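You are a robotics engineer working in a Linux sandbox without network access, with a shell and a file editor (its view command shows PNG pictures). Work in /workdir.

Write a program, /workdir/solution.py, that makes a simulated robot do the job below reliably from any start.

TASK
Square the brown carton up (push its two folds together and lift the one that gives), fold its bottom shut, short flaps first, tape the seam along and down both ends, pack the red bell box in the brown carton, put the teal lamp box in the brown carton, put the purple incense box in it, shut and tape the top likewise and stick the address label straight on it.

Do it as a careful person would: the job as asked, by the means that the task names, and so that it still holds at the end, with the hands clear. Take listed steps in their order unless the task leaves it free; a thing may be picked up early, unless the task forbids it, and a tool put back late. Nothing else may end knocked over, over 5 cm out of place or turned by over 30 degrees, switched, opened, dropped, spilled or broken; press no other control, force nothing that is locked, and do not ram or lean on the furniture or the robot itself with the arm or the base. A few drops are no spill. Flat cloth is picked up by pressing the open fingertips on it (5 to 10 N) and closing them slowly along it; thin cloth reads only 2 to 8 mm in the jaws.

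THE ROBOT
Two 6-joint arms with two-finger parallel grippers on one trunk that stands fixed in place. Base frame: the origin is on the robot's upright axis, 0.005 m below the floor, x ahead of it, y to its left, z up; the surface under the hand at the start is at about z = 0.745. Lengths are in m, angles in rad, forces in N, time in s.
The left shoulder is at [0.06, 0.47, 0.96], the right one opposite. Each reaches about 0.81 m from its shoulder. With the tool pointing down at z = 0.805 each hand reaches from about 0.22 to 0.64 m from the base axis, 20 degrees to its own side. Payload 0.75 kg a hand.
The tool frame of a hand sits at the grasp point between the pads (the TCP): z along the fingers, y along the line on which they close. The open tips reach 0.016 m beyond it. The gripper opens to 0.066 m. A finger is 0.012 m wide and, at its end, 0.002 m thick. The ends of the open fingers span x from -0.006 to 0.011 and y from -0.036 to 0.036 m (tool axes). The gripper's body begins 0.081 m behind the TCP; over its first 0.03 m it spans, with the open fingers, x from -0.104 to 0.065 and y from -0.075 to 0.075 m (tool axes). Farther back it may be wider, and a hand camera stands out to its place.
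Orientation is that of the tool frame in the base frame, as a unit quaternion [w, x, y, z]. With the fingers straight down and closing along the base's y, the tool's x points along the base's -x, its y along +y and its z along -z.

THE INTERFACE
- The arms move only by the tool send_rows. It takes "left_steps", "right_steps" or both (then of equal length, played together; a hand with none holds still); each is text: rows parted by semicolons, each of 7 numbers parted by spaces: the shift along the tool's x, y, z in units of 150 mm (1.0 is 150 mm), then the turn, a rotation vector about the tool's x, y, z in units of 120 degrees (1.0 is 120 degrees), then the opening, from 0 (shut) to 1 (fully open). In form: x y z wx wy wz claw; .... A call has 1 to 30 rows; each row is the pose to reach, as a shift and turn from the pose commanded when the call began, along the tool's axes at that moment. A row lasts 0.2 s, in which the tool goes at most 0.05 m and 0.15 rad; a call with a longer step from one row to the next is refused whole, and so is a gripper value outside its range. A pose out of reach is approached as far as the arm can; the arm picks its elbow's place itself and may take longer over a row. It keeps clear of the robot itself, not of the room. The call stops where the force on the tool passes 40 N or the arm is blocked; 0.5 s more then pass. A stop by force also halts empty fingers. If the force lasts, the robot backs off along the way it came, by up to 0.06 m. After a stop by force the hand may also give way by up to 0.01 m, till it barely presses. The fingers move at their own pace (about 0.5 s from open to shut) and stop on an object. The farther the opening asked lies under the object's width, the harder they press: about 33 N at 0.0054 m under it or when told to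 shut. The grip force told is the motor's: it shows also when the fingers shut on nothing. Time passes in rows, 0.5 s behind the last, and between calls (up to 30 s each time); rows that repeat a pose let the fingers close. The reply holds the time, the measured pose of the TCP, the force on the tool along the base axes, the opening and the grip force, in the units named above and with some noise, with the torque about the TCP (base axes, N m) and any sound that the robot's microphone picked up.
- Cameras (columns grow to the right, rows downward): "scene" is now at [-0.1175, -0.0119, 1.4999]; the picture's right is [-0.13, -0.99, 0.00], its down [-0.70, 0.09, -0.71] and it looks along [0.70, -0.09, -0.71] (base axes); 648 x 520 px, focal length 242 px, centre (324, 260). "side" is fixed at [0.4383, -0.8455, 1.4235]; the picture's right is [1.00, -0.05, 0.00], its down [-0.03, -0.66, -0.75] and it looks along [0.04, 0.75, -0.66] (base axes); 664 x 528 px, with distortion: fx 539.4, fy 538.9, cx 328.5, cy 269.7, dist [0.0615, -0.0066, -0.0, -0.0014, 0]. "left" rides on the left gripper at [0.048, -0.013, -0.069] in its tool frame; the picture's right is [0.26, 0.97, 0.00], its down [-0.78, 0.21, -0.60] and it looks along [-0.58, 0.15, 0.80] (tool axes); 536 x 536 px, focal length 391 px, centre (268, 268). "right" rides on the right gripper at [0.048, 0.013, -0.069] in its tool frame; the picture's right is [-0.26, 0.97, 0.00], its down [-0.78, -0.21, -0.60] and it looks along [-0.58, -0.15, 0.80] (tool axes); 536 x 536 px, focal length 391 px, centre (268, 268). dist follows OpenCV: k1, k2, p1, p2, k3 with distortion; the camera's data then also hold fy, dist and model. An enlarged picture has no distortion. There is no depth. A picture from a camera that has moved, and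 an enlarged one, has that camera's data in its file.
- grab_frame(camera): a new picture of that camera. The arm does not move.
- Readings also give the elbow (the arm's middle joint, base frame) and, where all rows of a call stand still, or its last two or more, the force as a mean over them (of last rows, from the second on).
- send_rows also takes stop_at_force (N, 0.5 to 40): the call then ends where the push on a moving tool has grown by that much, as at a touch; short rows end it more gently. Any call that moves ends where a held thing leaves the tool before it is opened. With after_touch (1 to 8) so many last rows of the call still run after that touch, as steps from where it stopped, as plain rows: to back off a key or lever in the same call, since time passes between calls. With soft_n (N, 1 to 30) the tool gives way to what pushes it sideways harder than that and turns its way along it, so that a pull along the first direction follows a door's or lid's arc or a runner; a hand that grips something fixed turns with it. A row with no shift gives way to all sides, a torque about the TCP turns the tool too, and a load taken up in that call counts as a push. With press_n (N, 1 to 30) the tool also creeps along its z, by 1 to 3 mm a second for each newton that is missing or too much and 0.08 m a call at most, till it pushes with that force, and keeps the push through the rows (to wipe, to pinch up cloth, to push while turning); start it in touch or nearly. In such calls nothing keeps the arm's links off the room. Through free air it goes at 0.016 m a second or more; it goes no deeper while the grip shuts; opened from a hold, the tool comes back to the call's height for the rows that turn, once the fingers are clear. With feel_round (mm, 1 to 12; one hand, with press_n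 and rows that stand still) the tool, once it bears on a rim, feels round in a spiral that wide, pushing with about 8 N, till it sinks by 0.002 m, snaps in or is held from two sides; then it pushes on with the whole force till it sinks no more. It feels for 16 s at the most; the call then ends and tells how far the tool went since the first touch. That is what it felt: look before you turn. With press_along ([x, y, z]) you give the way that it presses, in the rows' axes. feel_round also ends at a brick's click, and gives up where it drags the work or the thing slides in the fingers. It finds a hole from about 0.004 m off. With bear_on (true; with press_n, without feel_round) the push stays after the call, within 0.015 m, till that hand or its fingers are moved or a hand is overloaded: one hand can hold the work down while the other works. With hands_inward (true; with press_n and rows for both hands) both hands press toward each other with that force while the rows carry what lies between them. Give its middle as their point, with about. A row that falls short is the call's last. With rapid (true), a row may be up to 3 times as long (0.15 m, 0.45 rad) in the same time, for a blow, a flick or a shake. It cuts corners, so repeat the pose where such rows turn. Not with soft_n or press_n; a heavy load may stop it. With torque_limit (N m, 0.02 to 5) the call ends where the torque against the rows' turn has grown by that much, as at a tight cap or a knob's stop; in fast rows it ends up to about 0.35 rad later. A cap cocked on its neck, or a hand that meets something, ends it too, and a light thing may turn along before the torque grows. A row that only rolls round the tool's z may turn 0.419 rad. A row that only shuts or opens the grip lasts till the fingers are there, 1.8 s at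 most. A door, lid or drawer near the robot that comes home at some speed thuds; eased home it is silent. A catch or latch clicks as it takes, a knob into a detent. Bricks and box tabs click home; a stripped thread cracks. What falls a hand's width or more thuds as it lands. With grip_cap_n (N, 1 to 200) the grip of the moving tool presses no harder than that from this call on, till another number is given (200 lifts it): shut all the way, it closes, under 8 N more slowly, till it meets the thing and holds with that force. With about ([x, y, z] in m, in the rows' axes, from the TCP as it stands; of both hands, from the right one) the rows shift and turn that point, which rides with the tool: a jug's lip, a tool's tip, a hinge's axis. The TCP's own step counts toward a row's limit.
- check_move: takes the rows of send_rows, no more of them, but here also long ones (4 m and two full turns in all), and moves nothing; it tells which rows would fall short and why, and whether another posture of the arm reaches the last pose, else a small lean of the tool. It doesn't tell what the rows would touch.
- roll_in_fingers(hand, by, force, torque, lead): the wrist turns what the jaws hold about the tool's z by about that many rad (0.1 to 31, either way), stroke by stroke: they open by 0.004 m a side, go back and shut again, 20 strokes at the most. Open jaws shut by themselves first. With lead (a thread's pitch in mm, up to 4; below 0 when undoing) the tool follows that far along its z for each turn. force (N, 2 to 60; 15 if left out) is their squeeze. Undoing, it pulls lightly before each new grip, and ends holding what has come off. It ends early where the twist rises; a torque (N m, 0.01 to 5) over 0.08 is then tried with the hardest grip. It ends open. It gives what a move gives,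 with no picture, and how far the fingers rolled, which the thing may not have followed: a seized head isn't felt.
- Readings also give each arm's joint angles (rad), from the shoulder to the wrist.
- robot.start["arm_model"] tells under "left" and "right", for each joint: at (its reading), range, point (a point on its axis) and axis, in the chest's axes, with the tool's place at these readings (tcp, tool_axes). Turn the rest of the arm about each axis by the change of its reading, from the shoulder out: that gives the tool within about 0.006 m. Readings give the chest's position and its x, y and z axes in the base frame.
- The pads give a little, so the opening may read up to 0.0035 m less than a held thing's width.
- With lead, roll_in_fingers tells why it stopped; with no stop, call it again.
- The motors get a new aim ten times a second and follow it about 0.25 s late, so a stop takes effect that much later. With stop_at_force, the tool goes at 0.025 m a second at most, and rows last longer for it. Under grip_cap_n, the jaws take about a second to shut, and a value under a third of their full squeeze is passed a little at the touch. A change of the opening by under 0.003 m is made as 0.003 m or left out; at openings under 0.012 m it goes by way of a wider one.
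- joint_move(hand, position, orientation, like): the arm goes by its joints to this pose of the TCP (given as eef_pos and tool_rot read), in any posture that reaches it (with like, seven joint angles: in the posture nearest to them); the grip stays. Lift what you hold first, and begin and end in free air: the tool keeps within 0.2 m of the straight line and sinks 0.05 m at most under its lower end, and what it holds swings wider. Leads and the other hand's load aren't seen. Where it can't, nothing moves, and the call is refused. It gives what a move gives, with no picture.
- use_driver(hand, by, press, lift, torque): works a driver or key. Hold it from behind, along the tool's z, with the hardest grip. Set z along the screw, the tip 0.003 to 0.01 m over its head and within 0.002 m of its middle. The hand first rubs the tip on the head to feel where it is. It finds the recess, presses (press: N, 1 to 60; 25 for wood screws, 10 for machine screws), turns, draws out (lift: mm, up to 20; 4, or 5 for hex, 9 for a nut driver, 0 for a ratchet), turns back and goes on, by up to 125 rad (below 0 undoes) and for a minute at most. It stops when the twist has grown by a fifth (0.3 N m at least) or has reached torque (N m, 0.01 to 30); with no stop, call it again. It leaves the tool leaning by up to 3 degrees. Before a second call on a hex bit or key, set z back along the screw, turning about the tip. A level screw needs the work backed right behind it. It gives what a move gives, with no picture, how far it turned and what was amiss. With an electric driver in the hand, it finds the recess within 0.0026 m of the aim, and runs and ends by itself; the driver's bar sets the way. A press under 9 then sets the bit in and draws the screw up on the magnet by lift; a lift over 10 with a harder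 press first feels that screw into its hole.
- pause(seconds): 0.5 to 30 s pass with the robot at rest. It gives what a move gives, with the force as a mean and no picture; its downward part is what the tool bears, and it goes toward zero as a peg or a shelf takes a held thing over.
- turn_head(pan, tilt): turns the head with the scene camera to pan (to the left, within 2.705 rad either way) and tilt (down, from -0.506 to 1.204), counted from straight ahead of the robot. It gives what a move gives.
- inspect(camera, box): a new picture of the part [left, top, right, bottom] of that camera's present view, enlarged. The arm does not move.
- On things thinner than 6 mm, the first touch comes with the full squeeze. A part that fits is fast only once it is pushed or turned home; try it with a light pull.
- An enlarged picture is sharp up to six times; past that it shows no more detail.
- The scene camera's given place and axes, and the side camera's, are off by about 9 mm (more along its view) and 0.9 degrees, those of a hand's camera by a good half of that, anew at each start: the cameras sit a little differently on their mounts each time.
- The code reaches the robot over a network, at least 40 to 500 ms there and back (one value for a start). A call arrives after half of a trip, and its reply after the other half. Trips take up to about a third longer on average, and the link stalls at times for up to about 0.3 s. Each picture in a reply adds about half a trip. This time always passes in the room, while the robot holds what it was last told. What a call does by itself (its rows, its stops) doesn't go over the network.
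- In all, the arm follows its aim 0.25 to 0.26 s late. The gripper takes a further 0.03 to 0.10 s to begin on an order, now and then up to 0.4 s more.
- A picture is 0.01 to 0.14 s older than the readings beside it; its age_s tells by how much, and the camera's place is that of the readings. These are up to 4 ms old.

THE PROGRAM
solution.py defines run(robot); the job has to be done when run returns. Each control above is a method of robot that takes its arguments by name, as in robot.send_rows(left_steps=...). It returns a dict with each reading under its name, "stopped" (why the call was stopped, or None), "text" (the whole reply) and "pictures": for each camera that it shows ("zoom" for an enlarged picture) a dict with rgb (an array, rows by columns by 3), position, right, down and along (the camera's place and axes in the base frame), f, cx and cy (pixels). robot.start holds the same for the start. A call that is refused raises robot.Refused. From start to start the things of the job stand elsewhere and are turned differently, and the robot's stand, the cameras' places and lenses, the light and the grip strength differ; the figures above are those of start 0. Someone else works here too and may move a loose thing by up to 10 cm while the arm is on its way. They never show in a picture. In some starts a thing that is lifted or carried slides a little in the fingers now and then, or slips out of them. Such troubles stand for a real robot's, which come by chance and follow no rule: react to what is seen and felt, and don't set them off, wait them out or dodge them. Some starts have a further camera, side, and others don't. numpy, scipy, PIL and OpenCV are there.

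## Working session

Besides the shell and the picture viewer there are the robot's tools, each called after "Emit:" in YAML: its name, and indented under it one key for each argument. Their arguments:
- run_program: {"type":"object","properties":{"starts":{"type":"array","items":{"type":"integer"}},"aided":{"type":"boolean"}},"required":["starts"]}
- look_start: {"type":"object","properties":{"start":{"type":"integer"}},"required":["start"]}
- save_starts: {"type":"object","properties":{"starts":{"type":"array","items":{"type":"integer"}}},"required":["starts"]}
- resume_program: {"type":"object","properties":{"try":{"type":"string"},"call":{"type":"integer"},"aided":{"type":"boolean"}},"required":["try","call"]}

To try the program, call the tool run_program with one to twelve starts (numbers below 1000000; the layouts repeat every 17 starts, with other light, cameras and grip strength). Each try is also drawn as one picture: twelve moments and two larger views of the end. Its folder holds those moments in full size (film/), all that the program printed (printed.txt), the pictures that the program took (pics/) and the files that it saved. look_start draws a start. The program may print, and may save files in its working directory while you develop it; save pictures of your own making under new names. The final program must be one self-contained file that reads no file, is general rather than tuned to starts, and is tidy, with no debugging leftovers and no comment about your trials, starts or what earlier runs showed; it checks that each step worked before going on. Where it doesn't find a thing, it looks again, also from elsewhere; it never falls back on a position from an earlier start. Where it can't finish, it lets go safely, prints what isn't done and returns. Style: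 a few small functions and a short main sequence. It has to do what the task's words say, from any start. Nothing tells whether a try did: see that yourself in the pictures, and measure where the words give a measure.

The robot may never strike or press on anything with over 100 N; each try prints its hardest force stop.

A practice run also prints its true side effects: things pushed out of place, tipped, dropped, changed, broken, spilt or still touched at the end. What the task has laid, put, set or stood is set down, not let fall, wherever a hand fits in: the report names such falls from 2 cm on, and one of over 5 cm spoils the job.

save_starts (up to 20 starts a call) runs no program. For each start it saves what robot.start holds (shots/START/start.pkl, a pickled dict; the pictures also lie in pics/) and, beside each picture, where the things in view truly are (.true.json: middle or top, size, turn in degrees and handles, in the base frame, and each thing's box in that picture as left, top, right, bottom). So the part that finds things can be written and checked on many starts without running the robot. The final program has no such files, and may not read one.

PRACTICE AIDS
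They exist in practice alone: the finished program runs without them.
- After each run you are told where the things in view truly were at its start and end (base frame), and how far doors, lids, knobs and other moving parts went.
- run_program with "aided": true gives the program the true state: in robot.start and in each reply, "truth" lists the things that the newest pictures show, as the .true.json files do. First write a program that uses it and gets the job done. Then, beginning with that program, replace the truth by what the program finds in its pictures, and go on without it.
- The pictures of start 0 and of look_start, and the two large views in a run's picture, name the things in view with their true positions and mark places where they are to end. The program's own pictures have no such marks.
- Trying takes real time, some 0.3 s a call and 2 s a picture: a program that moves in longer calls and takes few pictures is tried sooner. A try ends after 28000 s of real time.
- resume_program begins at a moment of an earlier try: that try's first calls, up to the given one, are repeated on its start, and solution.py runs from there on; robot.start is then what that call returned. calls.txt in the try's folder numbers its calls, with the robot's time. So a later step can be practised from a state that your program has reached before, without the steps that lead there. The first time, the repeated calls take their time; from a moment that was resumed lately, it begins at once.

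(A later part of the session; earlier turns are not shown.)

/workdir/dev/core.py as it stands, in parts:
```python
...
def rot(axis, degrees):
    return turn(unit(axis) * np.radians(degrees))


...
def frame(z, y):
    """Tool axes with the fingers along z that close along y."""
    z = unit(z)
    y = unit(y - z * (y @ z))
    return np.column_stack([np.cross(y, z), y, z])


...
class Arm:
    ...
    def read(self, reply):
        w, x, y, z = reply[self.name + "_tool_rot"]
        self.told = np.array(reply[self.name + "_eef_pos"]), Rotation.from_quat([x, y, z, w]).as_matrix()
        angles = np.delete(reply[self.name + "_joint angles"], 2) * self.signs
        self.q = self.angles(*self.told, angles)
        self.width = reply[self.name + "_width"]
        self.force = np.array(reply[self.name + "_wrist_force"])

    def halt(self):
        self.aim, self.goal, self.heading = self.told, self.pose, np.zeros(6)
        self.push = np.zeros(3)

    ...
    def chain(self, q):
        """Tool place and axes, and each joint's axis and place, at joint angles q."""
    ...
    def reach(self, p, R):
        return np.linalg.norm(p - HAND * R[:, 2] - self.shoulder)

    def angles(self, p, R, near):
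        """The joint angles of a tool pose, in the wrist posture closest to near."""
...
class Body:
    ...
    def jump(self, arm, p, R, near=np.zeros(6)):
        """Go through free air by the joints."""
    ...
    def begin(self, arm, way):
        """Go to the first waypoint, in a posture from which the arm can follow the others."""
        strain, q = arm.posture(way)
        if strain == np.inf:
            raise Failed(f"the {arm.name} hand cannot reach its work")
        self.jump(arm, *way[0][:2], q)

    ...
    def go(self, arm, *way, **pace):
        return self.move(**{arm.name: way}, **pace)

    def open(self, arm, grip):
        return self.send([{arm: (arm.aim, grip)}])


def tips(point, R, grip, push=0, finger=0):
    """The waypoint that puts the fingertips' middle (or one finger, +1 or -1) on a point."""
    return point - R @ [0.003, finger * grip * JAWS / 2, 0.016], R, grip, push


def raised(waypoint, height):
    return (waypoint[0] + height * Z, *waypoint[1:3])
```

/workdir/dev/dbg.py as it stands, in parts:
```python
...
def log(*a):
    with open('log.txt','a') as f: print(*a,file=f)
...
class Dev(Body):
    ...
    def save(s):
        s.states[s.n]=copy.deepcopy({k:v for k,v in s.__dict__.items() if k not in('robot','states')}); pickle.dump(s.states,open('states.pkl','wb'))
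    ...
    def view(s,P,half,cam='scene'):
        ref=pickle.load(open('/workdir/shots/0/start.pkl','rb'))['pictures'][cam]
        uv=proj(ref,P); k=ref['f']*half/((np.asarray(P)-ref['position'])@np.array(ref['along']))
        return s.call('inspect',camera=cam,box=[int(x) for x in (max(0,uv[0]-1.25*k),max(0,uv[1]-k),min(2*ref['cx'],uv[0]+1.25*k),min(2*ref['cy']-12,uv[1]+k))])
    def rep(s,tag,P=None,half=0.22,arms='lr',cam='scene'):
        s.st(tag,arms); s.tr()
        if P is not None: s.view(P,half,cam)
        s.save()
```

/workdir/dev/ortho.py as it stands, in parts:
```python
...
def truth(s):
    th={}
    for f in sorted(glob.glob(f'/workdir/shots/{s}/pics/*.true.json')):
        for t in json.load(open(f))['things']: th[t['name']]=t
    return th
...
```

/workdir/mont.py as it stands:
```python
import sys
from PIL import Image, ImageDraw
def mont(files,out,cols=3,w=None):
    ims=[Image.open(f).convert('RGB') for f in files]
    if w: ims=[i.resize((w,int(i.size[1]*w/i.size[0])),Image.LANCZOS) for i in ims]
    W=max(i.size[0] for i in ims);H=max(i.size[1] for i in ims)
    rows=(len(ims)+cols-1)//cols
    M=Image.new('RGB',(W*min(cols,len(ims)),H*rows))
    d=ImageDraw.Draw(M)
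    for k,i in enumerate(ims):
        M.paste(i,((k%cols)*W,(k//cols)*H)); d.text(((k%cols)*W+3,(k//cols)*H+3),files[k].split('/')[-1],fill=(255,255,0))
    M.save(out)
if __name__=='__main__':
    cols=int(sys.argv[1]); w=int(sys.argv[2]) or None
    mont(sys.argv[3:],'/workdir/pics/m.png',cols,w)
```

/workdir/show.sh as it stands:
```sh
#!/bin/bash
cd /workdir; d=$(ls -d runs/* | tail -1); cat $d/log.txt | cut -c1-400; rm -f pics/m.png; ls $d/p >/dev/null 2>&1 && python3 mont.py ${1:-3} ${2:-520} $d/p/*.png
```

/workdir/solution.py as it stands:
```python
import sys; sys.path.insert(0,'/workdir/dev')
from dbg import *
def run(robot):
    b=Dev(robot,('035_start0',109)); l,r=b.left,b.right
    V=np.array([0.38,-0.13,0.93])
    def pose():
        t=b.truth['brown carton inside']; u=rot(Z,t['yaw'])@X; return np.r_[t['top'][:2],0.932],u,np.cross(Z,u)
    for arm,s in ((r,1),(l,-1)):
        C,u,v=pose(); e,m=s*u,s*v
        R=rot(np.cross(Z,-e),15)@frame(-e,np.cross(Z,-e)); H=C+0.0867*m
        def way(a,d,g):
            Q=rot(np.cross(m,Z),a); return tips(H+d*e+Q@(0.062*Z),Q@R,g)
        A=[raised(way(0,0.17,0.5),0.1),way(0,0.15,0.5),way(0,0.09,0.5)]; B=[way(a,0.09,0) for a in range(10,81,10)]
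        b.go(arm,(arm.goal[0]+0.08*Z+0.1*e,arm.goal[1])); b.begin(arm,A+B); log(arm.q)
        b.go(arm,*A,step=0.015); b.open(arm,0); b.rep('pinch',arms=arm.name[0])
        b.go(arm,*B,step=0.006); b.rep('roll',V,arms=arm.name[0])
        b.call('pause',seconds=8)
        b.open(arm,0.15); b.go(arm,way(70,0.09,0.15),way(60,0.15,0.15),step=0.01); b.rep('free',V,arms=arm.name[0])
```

View /workdir/pics/m.png

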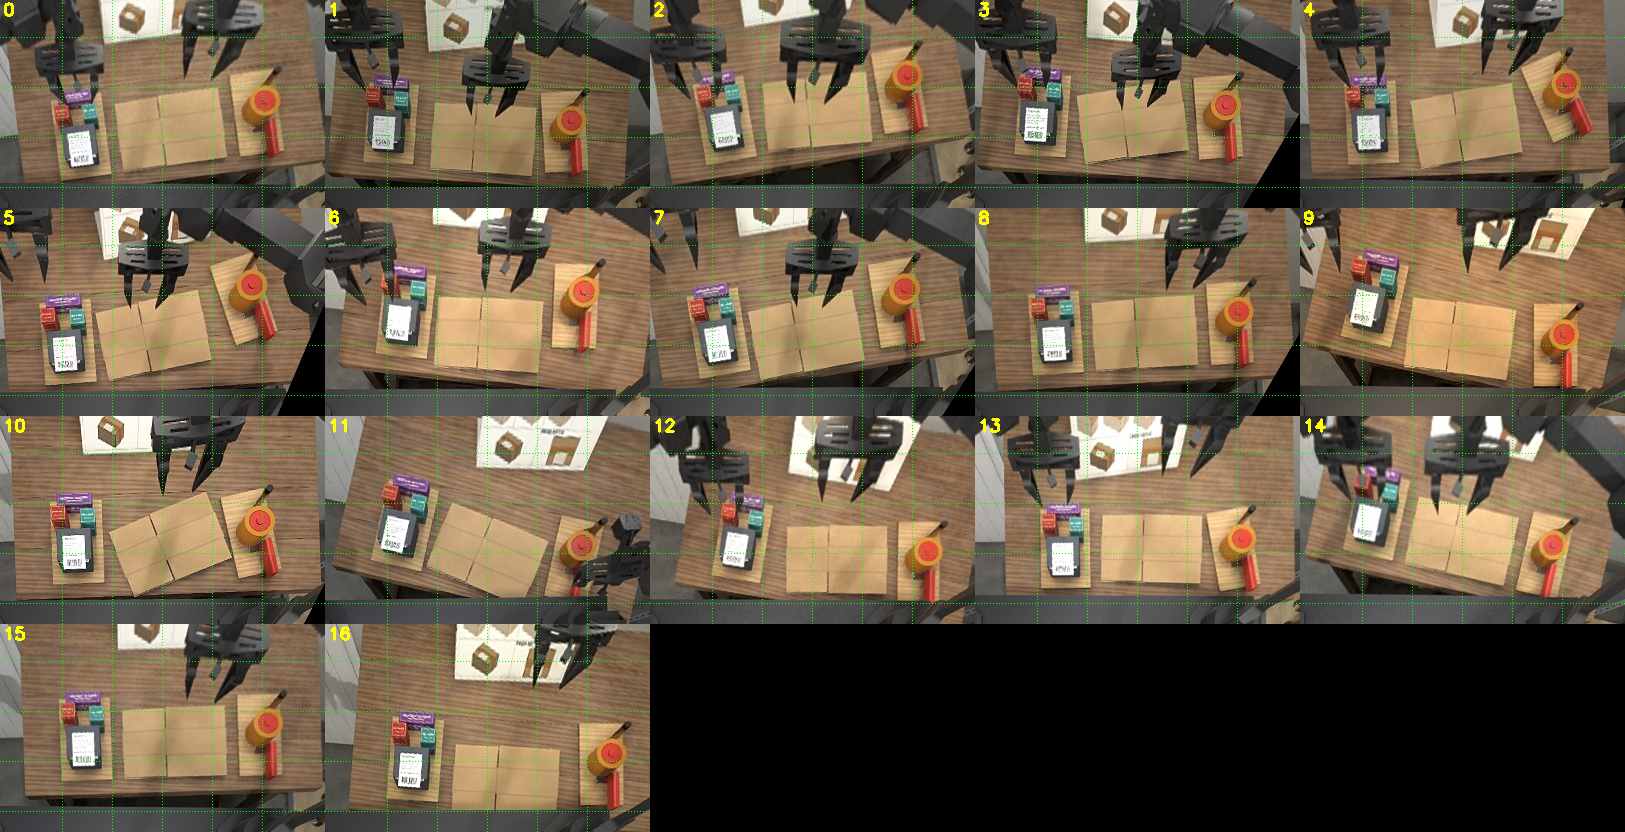

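```bash
cd /workdir; ls runs | tail -3; cat runs/020_start0/log.txt | cut -c1-330 | grep -i gun; cat runs/020_start0/solution.py 2>/dev/null | head -40; ls runs/020_start0
```

```text
035_start0
036_start0
037_start0
[3]  gun c[0.454, -0.556, 0.786] h[0.365, -0.588, 0.786] yaw9.0 tilt0 foot0.757 | in tool: h[10. -7.  3.] c-h[-81.  19.  45.]
[4]  gun c[0.472, -0.55, 0.853] h[0.392, -0.58, 0.894] yaw9.0 tilt27 foot0.752 | in tool: h[ 7. -2. -2.] c-h[-55.  17.  75.]
[5]  gun c[0.49, -0.547, 0.911] h[0.427, -0.578, 0.975] yaw12.0 tilt45 foot0.778 | in tool: h[ 4. -1. -4.] c-h[-30.  20.  88.]
[6]  gun c[0.495, -0.546, 1.032] h[0.433, -0.578, 1.097] yaw13.0 tilt45 foot0.899 | in tool: h[ 3.  1. -4.] c-h[-29.  21.  88.]
[7]  gun c[0.48, -0.184, 0.995] h[0.42, -0.21, 1.064] yaw9.0 tilt47 foot0.861 | in tool: h[ 9. -5. -3.] c-h[-23.  18.  91.]
[9] 20 gun c[0.457, -0.187, 0.979] h[0.426, -0.21, 1.066] yaw10.0 tilt69 foot0.825 | in tool: h[ 3. -7. -2.] c-h[11. 20. 92.]
[10] 12 gun c[0.453, -0.187, 0.978] h[0.426, -0.21, 1.066] yaw10.0 tilt72 foot0.822 | in tool: h[ 3. -7. -2.] c-h[15. 20. 91.]
[11] 8 gun c[0.43, -0.19, 0.972] h[0.431, -0.209, 1.065] yaw62.0 tilt89 foot0.817 | in tool: h[-1. -7.  1.] c-h[43. 21. 82.]
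[12] 5 gun c[0.43, -0.19, 0.972] h[0.431, -0.209, 1.065] yaw62.0 tilt89 foot0.817 | in tool: h[-1. -7.  1.] c-h[43. 21. 82.]
[13]  gun c[0.429, -0.189, 0.971] h[0.431, -0.208, 1.065] yaw73.0 tilt90 foot0.817 | in tool: h[-1. -6.  1.] c-h[44. 20. 83.]
import sys; sys.path.insert(0,'/workdir/dev')
from lib import *
def run(robot):
    b=Bot(robot)
    S=robot.start['pictures']
    Rz=rot(Z,8); v=Rz@X; u=-Rz@Y
    h=np.array([0.364,-0.585,0.786])
    def RP(a): return rot(u,a)@Rz@DOWN
    R=RP(30); p=h+0.015*v-R@[0.003,0,0.01]
    b.jump('right',p-0.08*R[:,2],R); b.st()
    b.go(right=[(p,R,0.7)],v=0.02); b.grip('right',0); b.st(); gun(b)
    b.go(right=[(p+0.12*Z+0.03*v,R)],v=0.015); b.st(); gun(b)
    b.go(right=[(p+0.2*Z+0.06*v,R)],v=0.015); b.st(); gun(b)
    b.go(right=[(p+0.32*Z+0.06*v,R)],v=0.015); b.st(); gun(b)
    q=np.array([0.43,-0.2,1.08])
    b.go(right=[(q,R)],v=0.02); b.st(); gun(b); b.pic('side')
    for cap in (20,12,8,5):
        b.go(right=[(q,R,0)]*3,grip_cap_n=cap); b.st(); gun(b,cap)
    b.go(right=[(q,R,0)]*3,grip_cap_n=200); b.st(); gun(b)
    b.pic('side'); b.pic('right'); view(b,'scene',S['scene'],q-0.15*Z,0.22)
calls.txt
film
film.png
hist.pkl
log.txt
p
pics
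printed.txt
solution.py
```

```bash
cd /workdir; cat >> dev/dbg.py <<'E'
    def box(s):
        T=s.truth; t=T['brown carton']; u=rot(Z,t['yaw'])@X; v=np.cross(Z,u)
        if (np.array(T['brown carton back wall']['centre'])-t['centre'])@v<0: v=-v
        return np.array(t['centre'])+0.0867*v+0.0505*Z,u,np.cross(Z,u)
    def gun(s,tag=''):
        t=s.truth['red tape gun']; p,R=s.right.pose; h=np.array(t['handles'][0]); c=np.array(t['centre'])
        log(f"     {tag} gun{'' if t['n']==s.n else ' OLD'} h{h} c-h{((c-h)*1000).round()} yaw{t['yaw']} tilt{t['tilt']} foot{t['foot_top_z'][0]} | tool: h{(R.T@(h-p)*1000).round()} c-h{(R.T@(c-h)*1000).round()}")
def aimed(d,pitch):
    s=np.cross(Z,d); return rot(s,pitch)@frame(d,s)
E
cat > solution.py <<'E'
import sys; sys.path.insert(0,'/workdir/dev')
from dbg import *
def run(robot):
    b=Dev(robot,('037_start0',124)); l,r=b.left,b.right
    V=np.array([0.38,-0.15,0.95])
    b.go(r,(r.goal[0]-0.1*Y+0.05*Z,r.goal[1]))
    def way(az,C,a,d,g,up=0):
        u=rot(Z,az)@X; v=np.cross(Z,u); Q=rot(-u,a)
        return tips(C-0.0867*v-d*u+Q@(0.062*Z)+up*Z,Q@aimed(u,15),g)
    C0=np.array([0.369,-0.132,0.932]); C=np.array([0.39,-0.155,0.932])
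    b.go(l,*[way(-86+41*k,C0+k*(C-C0),75,0.09,0) for k in np.linspace(0,1,6)],step=0.006)
    b.go(l,way(-45,C,60,0.09,0),way(-45,C,46,0.09,0),step=0.008); b.open(l,0.4); b.go(l,way(-45,C,46,0.16,0.4)); b.rep('free')
    C,u,v=b.box()
    R=aimed(u,24)
    A=[tips(C-0.16*u+0.1*Z,R,1),tips(C-0.065*u+0.08*Z,R,1),tips(C-0.065*u+0.004*Z,R,1,-8*Z)]
    b.begin(l,A); b.go(l,*A,step=0.01); b.rep('held',V)
    a=rot(Z,8)@X; h=np.array([0.364,-0.585,0.786])
    R=aimed(a,75); p=h+0.03*a-0.008*Z
    A=[tips(p+0.2*Z,R,0.8),tips(p,R,0.8)]
    R2=frame(rot(u,-15)@v,u); B=[tips(p+0.3*Z,R,0),tips(C+0.25*u+0.25*Z,R2,0)]
    for w in A+B: log(r.angles(*w[:2],np.zeros(6)),r.reach(*w[:2]))
    b.jump(r,*A[0][:2]); b.go(r,*A,step=0.015); b.open(r,0); b.rep('grip'); b.gun()
    b.go(r,tips(p+0.06*Z,R,0),step=0.006); b.rep('lift'); b.gun()
    b.go(r,B[0],step=0.012); b.rep('lift'); b.gun(); b.view(V,0.4,'side'); b.save()
E
```

```text
(no output)
```

Emit:
resume_program:
  try: "037_start0"
  call: 124
  aided: true

```text
start 0: the program crashed; ended at 330 s after 1 calls; force stops 0; side effects: carton front bottom is still touched; picture: runs/038_start0/film.png
truly, at the start (base frame, m): brown carton middle [0.411, -0.132, 0.747], turned -82.0 degrees; red bell box middle [0.431, 0.189, 0.794], turned -82.0 degrees; brown carton inside top [0.367, -0.138, 0.833], turned -82.0 degrees; teal lamp box middle [0.445, 0.09, 0.787], turned -82.0 degrees; purple incense box middle [0.522, 0.151, 0.775], turned -82.0 degrees; address label middle [0.3, 0.12, 0.832], turned -82.0 degrees; label feeder middle [0.325, 0.124, 0.794], turned -82.0 degrees; order board middle [0.394, 0.133, 0.751], turned -82.0 degrees; brown carton back bottom flap middle [0.342, -0.313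, 0.756], turned to 0.0 degrees (shut 90.0, open 0.0); brown carton front bottom flap middle [0.318, -0.145, 0.747], turned to 0.0 degrees (shut 90.0, open 0.0); brown carton back wall middle [0.435, -0.3, 0.756], turned to 178.0 degrees (shut 90.0, open 0.0); brown carton left bottom flap middle [0.317, -0.11, 0.753], turned to 0.0 degrees (shut 90.0, open 0.0); brown carton left wall middle [0.406, -0.097, 0.753], turned to 2.0 degrees (shut 90.0, open 0.0); brown carton right bottom flap middle [0.351, -0.348, 0.75], turned to -0.0 degrees (shut 90.0, open 0.0); brown carton right wall middle [0.44, -0.335, 0.75], turned to 2.0 degrees (shut 90.0, open 0.0); brown carton left top flap middle [0.495, -0.085, 0.753], turned to 0.0 degrees (shut 90.0, open 0.0)
truly, at the end (base frame, m): brown carton middle [0.283, -0.138, 0.882], turned -86.0 degrees; red bell box middle [0.431, 0.189, 0.794], turned -82.0 degrees; brown carton inside top [0.37, -0.132, 0.927], turned -86.0 degrees; teal lamp box middle [0.445, 0.09, 0.787], turned -82.0 degrees; purple incense box middle [0.522, 0.152, 0.775], turned -82.0 degrees; address label middle [0.3, 0.12, 0.832], turned -82.0 degrees; brown carton left bottom flap middle [0.364, -0.055, 0.929], turned to 89.3 degrees (shut 90.0, open 0.0); brown carton left wall middle [0.362, -0.013, 0.881], turned to 88.8 degrees (shut 90.0, open 0.0); brown carton front bottom flap middle [0.326, -0.135, 0.942], turned to 77.7 degrees (shut 90.0, open 0.0); brown carton back bottom flap middle [0.43, -0.131, 0.967], turned to 38.0 degrees (shut 90.0, open 0.0); brown carton left top flap middle [0.362, -0.014, 0.791], turned to 1.3 degrees (shut 90.0, open 0.0); brown carton back wall middle [0.457, -0.13, 0.882], turned to 91.2 degrees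 (shut 90.0, open 0.0); brown carton right bottom flap middle [0.376, -0.212, 0.925], turned to 95.9 degrees (shut 90.0, open 0.0); brown carton right wall middle [0.378, -0.256, 0.883], turned to 88.8 degrees (shut 90.0, open 0.0); brown carton front top flap middle [0.284, -0.139, 0.788], turned to 1.2 degrees (shut 90.0, open 0.0); label feeder middle [0.325, 0.124, 0.794], turned -82.0 degrees
truly, parts that move: brown carton back bottom flap turns from 90 (shut) to 0 (open) degrees: 0 at the start, -1.4 to 76.7 on the way, 38 at the end; brown carton front bottom flap turns from 90 (shut) to 0 (open) degrees: 0 at the start, -0.5 to 77.7 on the way, 77.7 at the end; brown carton back wall turns from 90 (shut) to 0 (open) degrees: 178 at the start, 90.2 to 178 on the way, 91.2 at the end; brown carton left bottom flap turns from 90 (shut) to 0 (open) degrees: 0 at the start, 0 to 105.8 on the way, 89.3 at the end; brown carton left wall turns from 90 (shut) to 0 (open) degrees: 2 at the start, 2 to 89.8 on the way, 88.8 at the end; brown carton right bottom flap turns from 90 (shut) to 0 (open) degrees: -0 at the start, -0 to 95.9 on the way, 95.9 at the end; brown carton right wall turns from 90 (shut) to 0 (open) degrees: 2 at the start, 2 to 89.8 on the way, 88.8 at the end; brown carton left top flap turns from 90 (shut) to 0 (open) degrees: 0 at the start, 0 to 1.3 on the way, 1.3 at the end
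Traceback (most recent call last):
  File "solution.py", line 11, in run
    b.go(l,*[way(-86+41*k,C0+k*(C-C0),75,0.09,0) for k in np.linspace(0,1,6)],step=0.006)
    ~~~~^^^^^^^^^^^^^^^^^^^^^^^^^^^^^^^^^^^^^^^^^^^^^^^^^^^^^^^^^^^^^^^^^^^^^^^^^^^^^^^^^
  File "/workdir/dev/core.py", line 252, in go
    return self.move(**{arm.name: way}, **pace)
           ~~~~~~~~~^^^^^^^^^^^^^^^^^^^^^^^^^^^
  File "/workdir/dev/core.py", line 215, in move
    rows = self.close_rows({arm: arm.commands(path[1:]) for arm, path in paths.items()})
                                 ~~~~~~~~~~~~^^^^^^^^^^
  File "/workdir/dev/core.py", line 160, in commands
    raise Failed(f"the {self.name} hand cannot reach {pose[0].round(3)} {self.reach(*pose):.3f} {motors.round(2)}")
core.Failed: the left hand cannot reach [ 0.307 -0.079  0.95 ] 0.403 [-1.13  0.53  1.89 -3.06  0.77  1.85]
```

```bash
cd /workdir; ./show.sh 2 500
```

```text
cat: runs/038_start0/log.txt: No such file or directory
```

View /workdir/pics/m.png

```text
The path /workdir/pics/m.png does not exist. Please provide a valid path.
```

```bash
cd /workdir; cat > dev/dry.py <<'E'
"""Kinematic dry run of solution.py: python3 dev/dry.py [start]"""
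import sys,os,shutil,runpy; sys.path.insert(0,'/workdir/dev')
import dbg
from dbg import *
os.makedirs('/tmp/dry',exist_ok=True); os.chdir('/tmp/dry'); open('log.txt','w').close()
def call(s,control,**k):
    s.n+=1; return dict(stopped=None,text='')
def send(s,rows):
    s.n+=1
    for row in rows:
        for a,(aim,g) in row.items(): a.aim,a.grip=aim,g; a.q=a.angles(*aim,a.q); a.told=aim
    return True
def jump(s,a,p,R,near=np.zeros(6)):
    s.n+=1; a.q=a.angles(p,R,near)-a.offsets; a.told=a.chain(a.q)[:2]; a.halt(); print(s.n,'jump',a.name,a.q.round(2),round(a.reach(p,R),3))
Dev.call,Dev.send,Dev.jump,Dev.save=call,send,jump,lambda s:0
class R: start=pickle.load(open(f'/workdir/shots/{sys.argv[1] if sys.argv[1:] else 0}/start.pkl','rb'))
runpy.run_path('/workdir/solution.py')['run'](R); print('dry ok')
E
python3 - <<'E'
s=open('/workdir/solution.py').read()
s=s.replace("('037_start0',124)","('037_start0',118)")
s=s.replace('''    b.go(l,*[way(-86+41*k,C0+k*(C-C0),75,0.09,0) for k in np.linspace(0,1,6)],step=0.006)
''','''    C0=np.array([0.366,-0.131,0.932])
    A=[raised(way(-86,C0,0,0.17,0.5),0.1),way(-86,C0,0,0.15,0.5),way(-86,C0,0,0.09,0.5)]
    B=[way(-86,C0,a,0.09,0) for a in range(10,81,10)]+[way(-86+41*k,C0+k*(C-C0),75,0.09,0) for k in np.linspace(0,1,6)]
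    b.go(l,(l.goal[0]+0.08*Z+0.1*Y,l.goal[1])); b.begin(l,A+B); b.go(l,*A,step=0.015); b.open(l,0); b.go(l,*B,step=0.006)
''').replace("    C,u,v=b.box()\n","    u=rot(Z,-45)@X; v=np.cross(Z,u)\n")
open('/workdir/solution.py','w').write(s)
E
sed -i "s/t=s.truth\['red tape gun'\]; p,R/t=s.truth.get('red tape gun')\n        if not t: return\n        p,R/" dev/dbg.py; python3 dev/dry.py 2>&1 | tail -5; grep -A4 -B5 grip /tmp/dry/log.txt | cut -c1-100 | head -5
```

```text
121 jump left [-0.87 -0.12  2.08  1.48 -0.62 -1.19] 0.357
129 jump left [-1.36  0.17  1.84 -1.67 -0.54  1.52] 0.415
132 jump right [-0.37 -0.14  1.98  0.09  1.06 -0.58] 0.38
dry ok
      
[-0.3978 -0.1466  1.9818  0.1504  1.0848 -0.593 ] 0.380370599319907
[-0.3978  0.2606  2.2792  0.3494  0.3974 -0.8464] 0.30631867341159824
[-0.3978 -0.1782  1.6781  0.1345  1.4168 -0.543 ] 0.4473333481869614
[-0.0269  0.0003  1.6541  1.2897  0.818   1.7037] 0.45220558617408524
```

Emit:
resume_program:
  try: "037_start0"
  call: 118
  aided: true

```text
start 0: the program ran to its end; ended at 365 s after 19 calls; force stops 0; side effects: order gun is still touched; carton back bottom is still touched; carton front bottom is still touched; picture: runs/039_start0/film.png
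truly, at the start (base frame, m): brown carton middle [0.411, -0.132, 0.747], turned -82.0 degrees; red bell box middle [0.431, 0.189, 0.794], turned -82.0 degrees; brown carton inside top [0.367, -0.138, 0.833], turned -82.0 degrees; teal lamp box middle [0.445, 0.09, 0.787], turned -82.0 degrees; purple incense box middle [0.522, 0.151, 0.775], turned -82.0 degrees; address label middle [0.3, 0.12, 0.832], turned -82.0 degrees; label feeder middle [0.325, 0.124, 0.794], turned -82.0 degrees; order board middle [0.394, 0.133, 0.751], turned -82.0 degrees; brown carton back bottom flap middle [0.342, -0.313, 0.756], turned to 0.0 degrees (shut 90.0, open 0.0); brown carton front bottom flap middle [0.318, -0.145, 0.747], turned to 0.0 degrees (shut 90.0, open 0.0); brown carton back wall middle [0.435, -0.3, 0.756], turned to 178.0 degrees (shut 90.0, open 0.0); brown carton left bottom flap middle [0.317, -0.11, 0.753], turned to 0.0 degrees (shut 90.0, open 0.0); brown carton left wall middle [0.406, -0.097, 0.753], turned to 2.0 degrees (shut 90.0, open 0.0); brown carton right bottom flap middle [0.351, -0.348, 0.75], turned to -0.0 degrees (shut 90.0, open 0.0); brown carton right wall middle [0.44, -0.335, 0.75], turned to 2.0 degrees (shut 90.0, open 0.0); brown carton left top flap middle [0.495, -0.085, 0.753], turned to 0.0 degrees (shut 90.0, open 0.0)
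truly, at the end (base frame, m): brown carton middle [0.329, -0.214, 0.881], turned -45.0 degrees; red bell box middle [0.431, 0.189, 0.794], turned -82.0 degrees; brown carton inside top [0.391, -0.153, 0.926], turned -45.0 degrees; teal lamp box middle [0.445, 0.09, 0.787], turned -82.0 degrees; purple incense box middle [0.522, 0.152, 0.775], turned -82.0 degrees; address label middle [0.3, 0.12, 0.832], turned -82.0 degrees; brown carton left bottom flap middle [0.337, -0.101, 0.928], turned to 90.0 degrees (shut 90.0, open 0.0); brown carton left wall middle [0.308, -0.069, 0.881], turned to 87.7 degrees (shut 90.0, open 0.0); brown carton front bottom flap middle [0.36, -0.184, 0.932], turned to 90.3 degrees (shut 90.0, open 0.0); brown carton back bottom flap middle [0.427, -0.127, 0.932], turned to 90.3 degrees (shut 90.0, open 0.0); red tape gun middle [0.449, -0.56, 1.044], turned 9.0 degrees; brown carton back wall middle [0.458, -0.097, 0.881], turned to 92.2 degrees (shut 90.0, open 0.0); brown carton right bottom flap middle [0.45, -0.211, 0.924], turned to 95.7 degrees (shut 90.0, open 0.0); brown carton left top flap middle [0.309, -0.069, 0.791], turned to 1.3 degrees (shut 90.0, open 0.0); brown carton front top flap middle [0.33, -0.213, 0.787], turned to 1.2 degrees (shut 90.0, open 0.0); brown carton back top flap middle [0.458, -0.097, 0.787], turned to 0.0 degrees (shut 90.0, open 0.0)
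truly, parts that move: brown carton back bottom flap turns from 90 (shut) to 0 (open) degrees: 0 at the start, -1.4 to 90.3 on the way, 90.3 at the end; brown carton front bottom flap turns from 90 (shut) to 0 (open) degrees: 0 at the start, -0.5 to 90.3 on the way, 90.3 at the end; brown carton back wall turns from 90 (shut) to 0 (open) degrees: 178 at the start, 90.2 to 178 on the way, 92.2 at the end; brown carton left bottom flap turns from 90 (shut) to 0 (open) degrees: 0 at the start, 0 to 105.8 on the way, 90 at the end; brown carton left wall turns from 90 (shut) to 0 (open) degrees: 2 at the start, 2 to 89.8 on the way, 87.7 at the end; brown carton right bottom flap turns from 90 (shut) to 0 (open) degrees: -0 at the start, -0 to 95.9 on the way, 95.7 at the end; brown carton right wall turns from 90 (shut) to 0 (open) degrees: 2 at the start, 2 to 89.8 on the way, 87.8 at the end; brown carton left top flap turns from 90 (shut) to 0 (open) degrees: 0 at the start, 0 to 1.3 on the way, 1.3 at the end
```

```bash
cd /workdir; ./show.sh 2 500
```

```text
[128] free | l [ 0.241 -0.058  0.982] e[0 0 2] a0.4 F[  3 -12  -5] w26.3 r0.38 | r [ 0.409 -0.39   1.018] e[1 0 2] a0.3 F[ 0  1 -8] w9.2 r0.35
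      carton [0.329, -0.214, 0.881] yaw-45.0 tilt90 bbf=38 fbf=40 ftf=1 lbf=89 ltf=1 lw=88 rbf=96 rw=88 
[130] held | l [ 0.337 -0.1    0.95 ] e[2 0 4] a0.9 F[ 1 -1 17] w65.9 r0.47 | r [ 0.409 -0.39   1.018] e[1 0 2] a0.3 F[ 1  1 -9] w9.2 r0.35
      carton [0.329, -0.214, 0.881] yaw-45.0 tilt90 bbf=90 fbf=90 ftf=1 lbf=90 ltf=1 lw=88 rbf=96 rw=88 
[-0.3978 -0.1466  1.9818  0.1504  1.0848 -0.593 ] 0.380370599319907
[-0.3978  0.2606  2.2792  0.3494  0.3974 -0.8464] 0.30631867341159824
[-0.3978 -0.1782  1.6781  0.1345  1.4168 -0.543 ] 0.4473333481869614
[-0.0269  0.0003  1.6541  1.2897  0.818   1.7037] 0.45220558617408524
[134] grip | l [ 0.337 -0.1    0.949] e[2 0 4] a0.9 F[ 1 -1 15] w65.9 r0.47 | r [ 0.39  -0.582  0.793] e[-2 -1 -1] a0.2 F[2 0 5] w21.8 r0.30
      carton [0.329, -0.214, 0.881] yaw-45.0 tilt90 bbf=90 fbf=90 ftf=1 lbf=90 ltf=1 lw=88 rbf=96 
      gun h[ 0.364 -0.587  0.786] c-h[90. 31.  0.] yaw9.0 tilt0 foot0.757 | tool: h[28. -2. -0.] c-h[-90.  18.  24.]
[135] lift | l [ 0.337 -0.1    0.949] e[2 0 4] a0.9 F[ 1 -2 16] w65.9 r0.47 | r [ 0.388 -0.581  0.851] e[-4  0 -4] a0.9 F[  3  -1 -12] w21.8 r0.32
      carton [0.329, -0.214, 0.881] yaw-45.0 tilt90 bbf=90 fbf=90 ftf=1 lbf=90 ltf=1 lw=88 rbf=96 
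      gun h[ 0.365 -0.586  0.851] c-h[ 86.  30. -26.] yaw9.0 tilt16 foot0.755 | tool: h[23. -1. -6.] c-h[-80.  18.  47.]
[136] lift | l [ 0.337 -0.1    0.949] e[2 0 4] a0.9 F[ 0 -1 16] w65.9 r0.47 | r [ 0.391 -0.583  1.087] e[-1 -2 -7] a1.1 F[ -3   1 -12] w21.8 r0.44
      carton [0.329, -0.214, 0.881] yaw-45.0 tilt90 bbf=90 fbf=90 ftf=1 lbf=90 ltf=1 lw=88 rbf=96 
      gun h[ 0.374 -0.589  1.095] c-h[ 75.  29. -52.] yaw9.0 tilt33 foot0.935 | tool: h[ 15.  -3. -12.] c-h[-63.  18.  69.]
```

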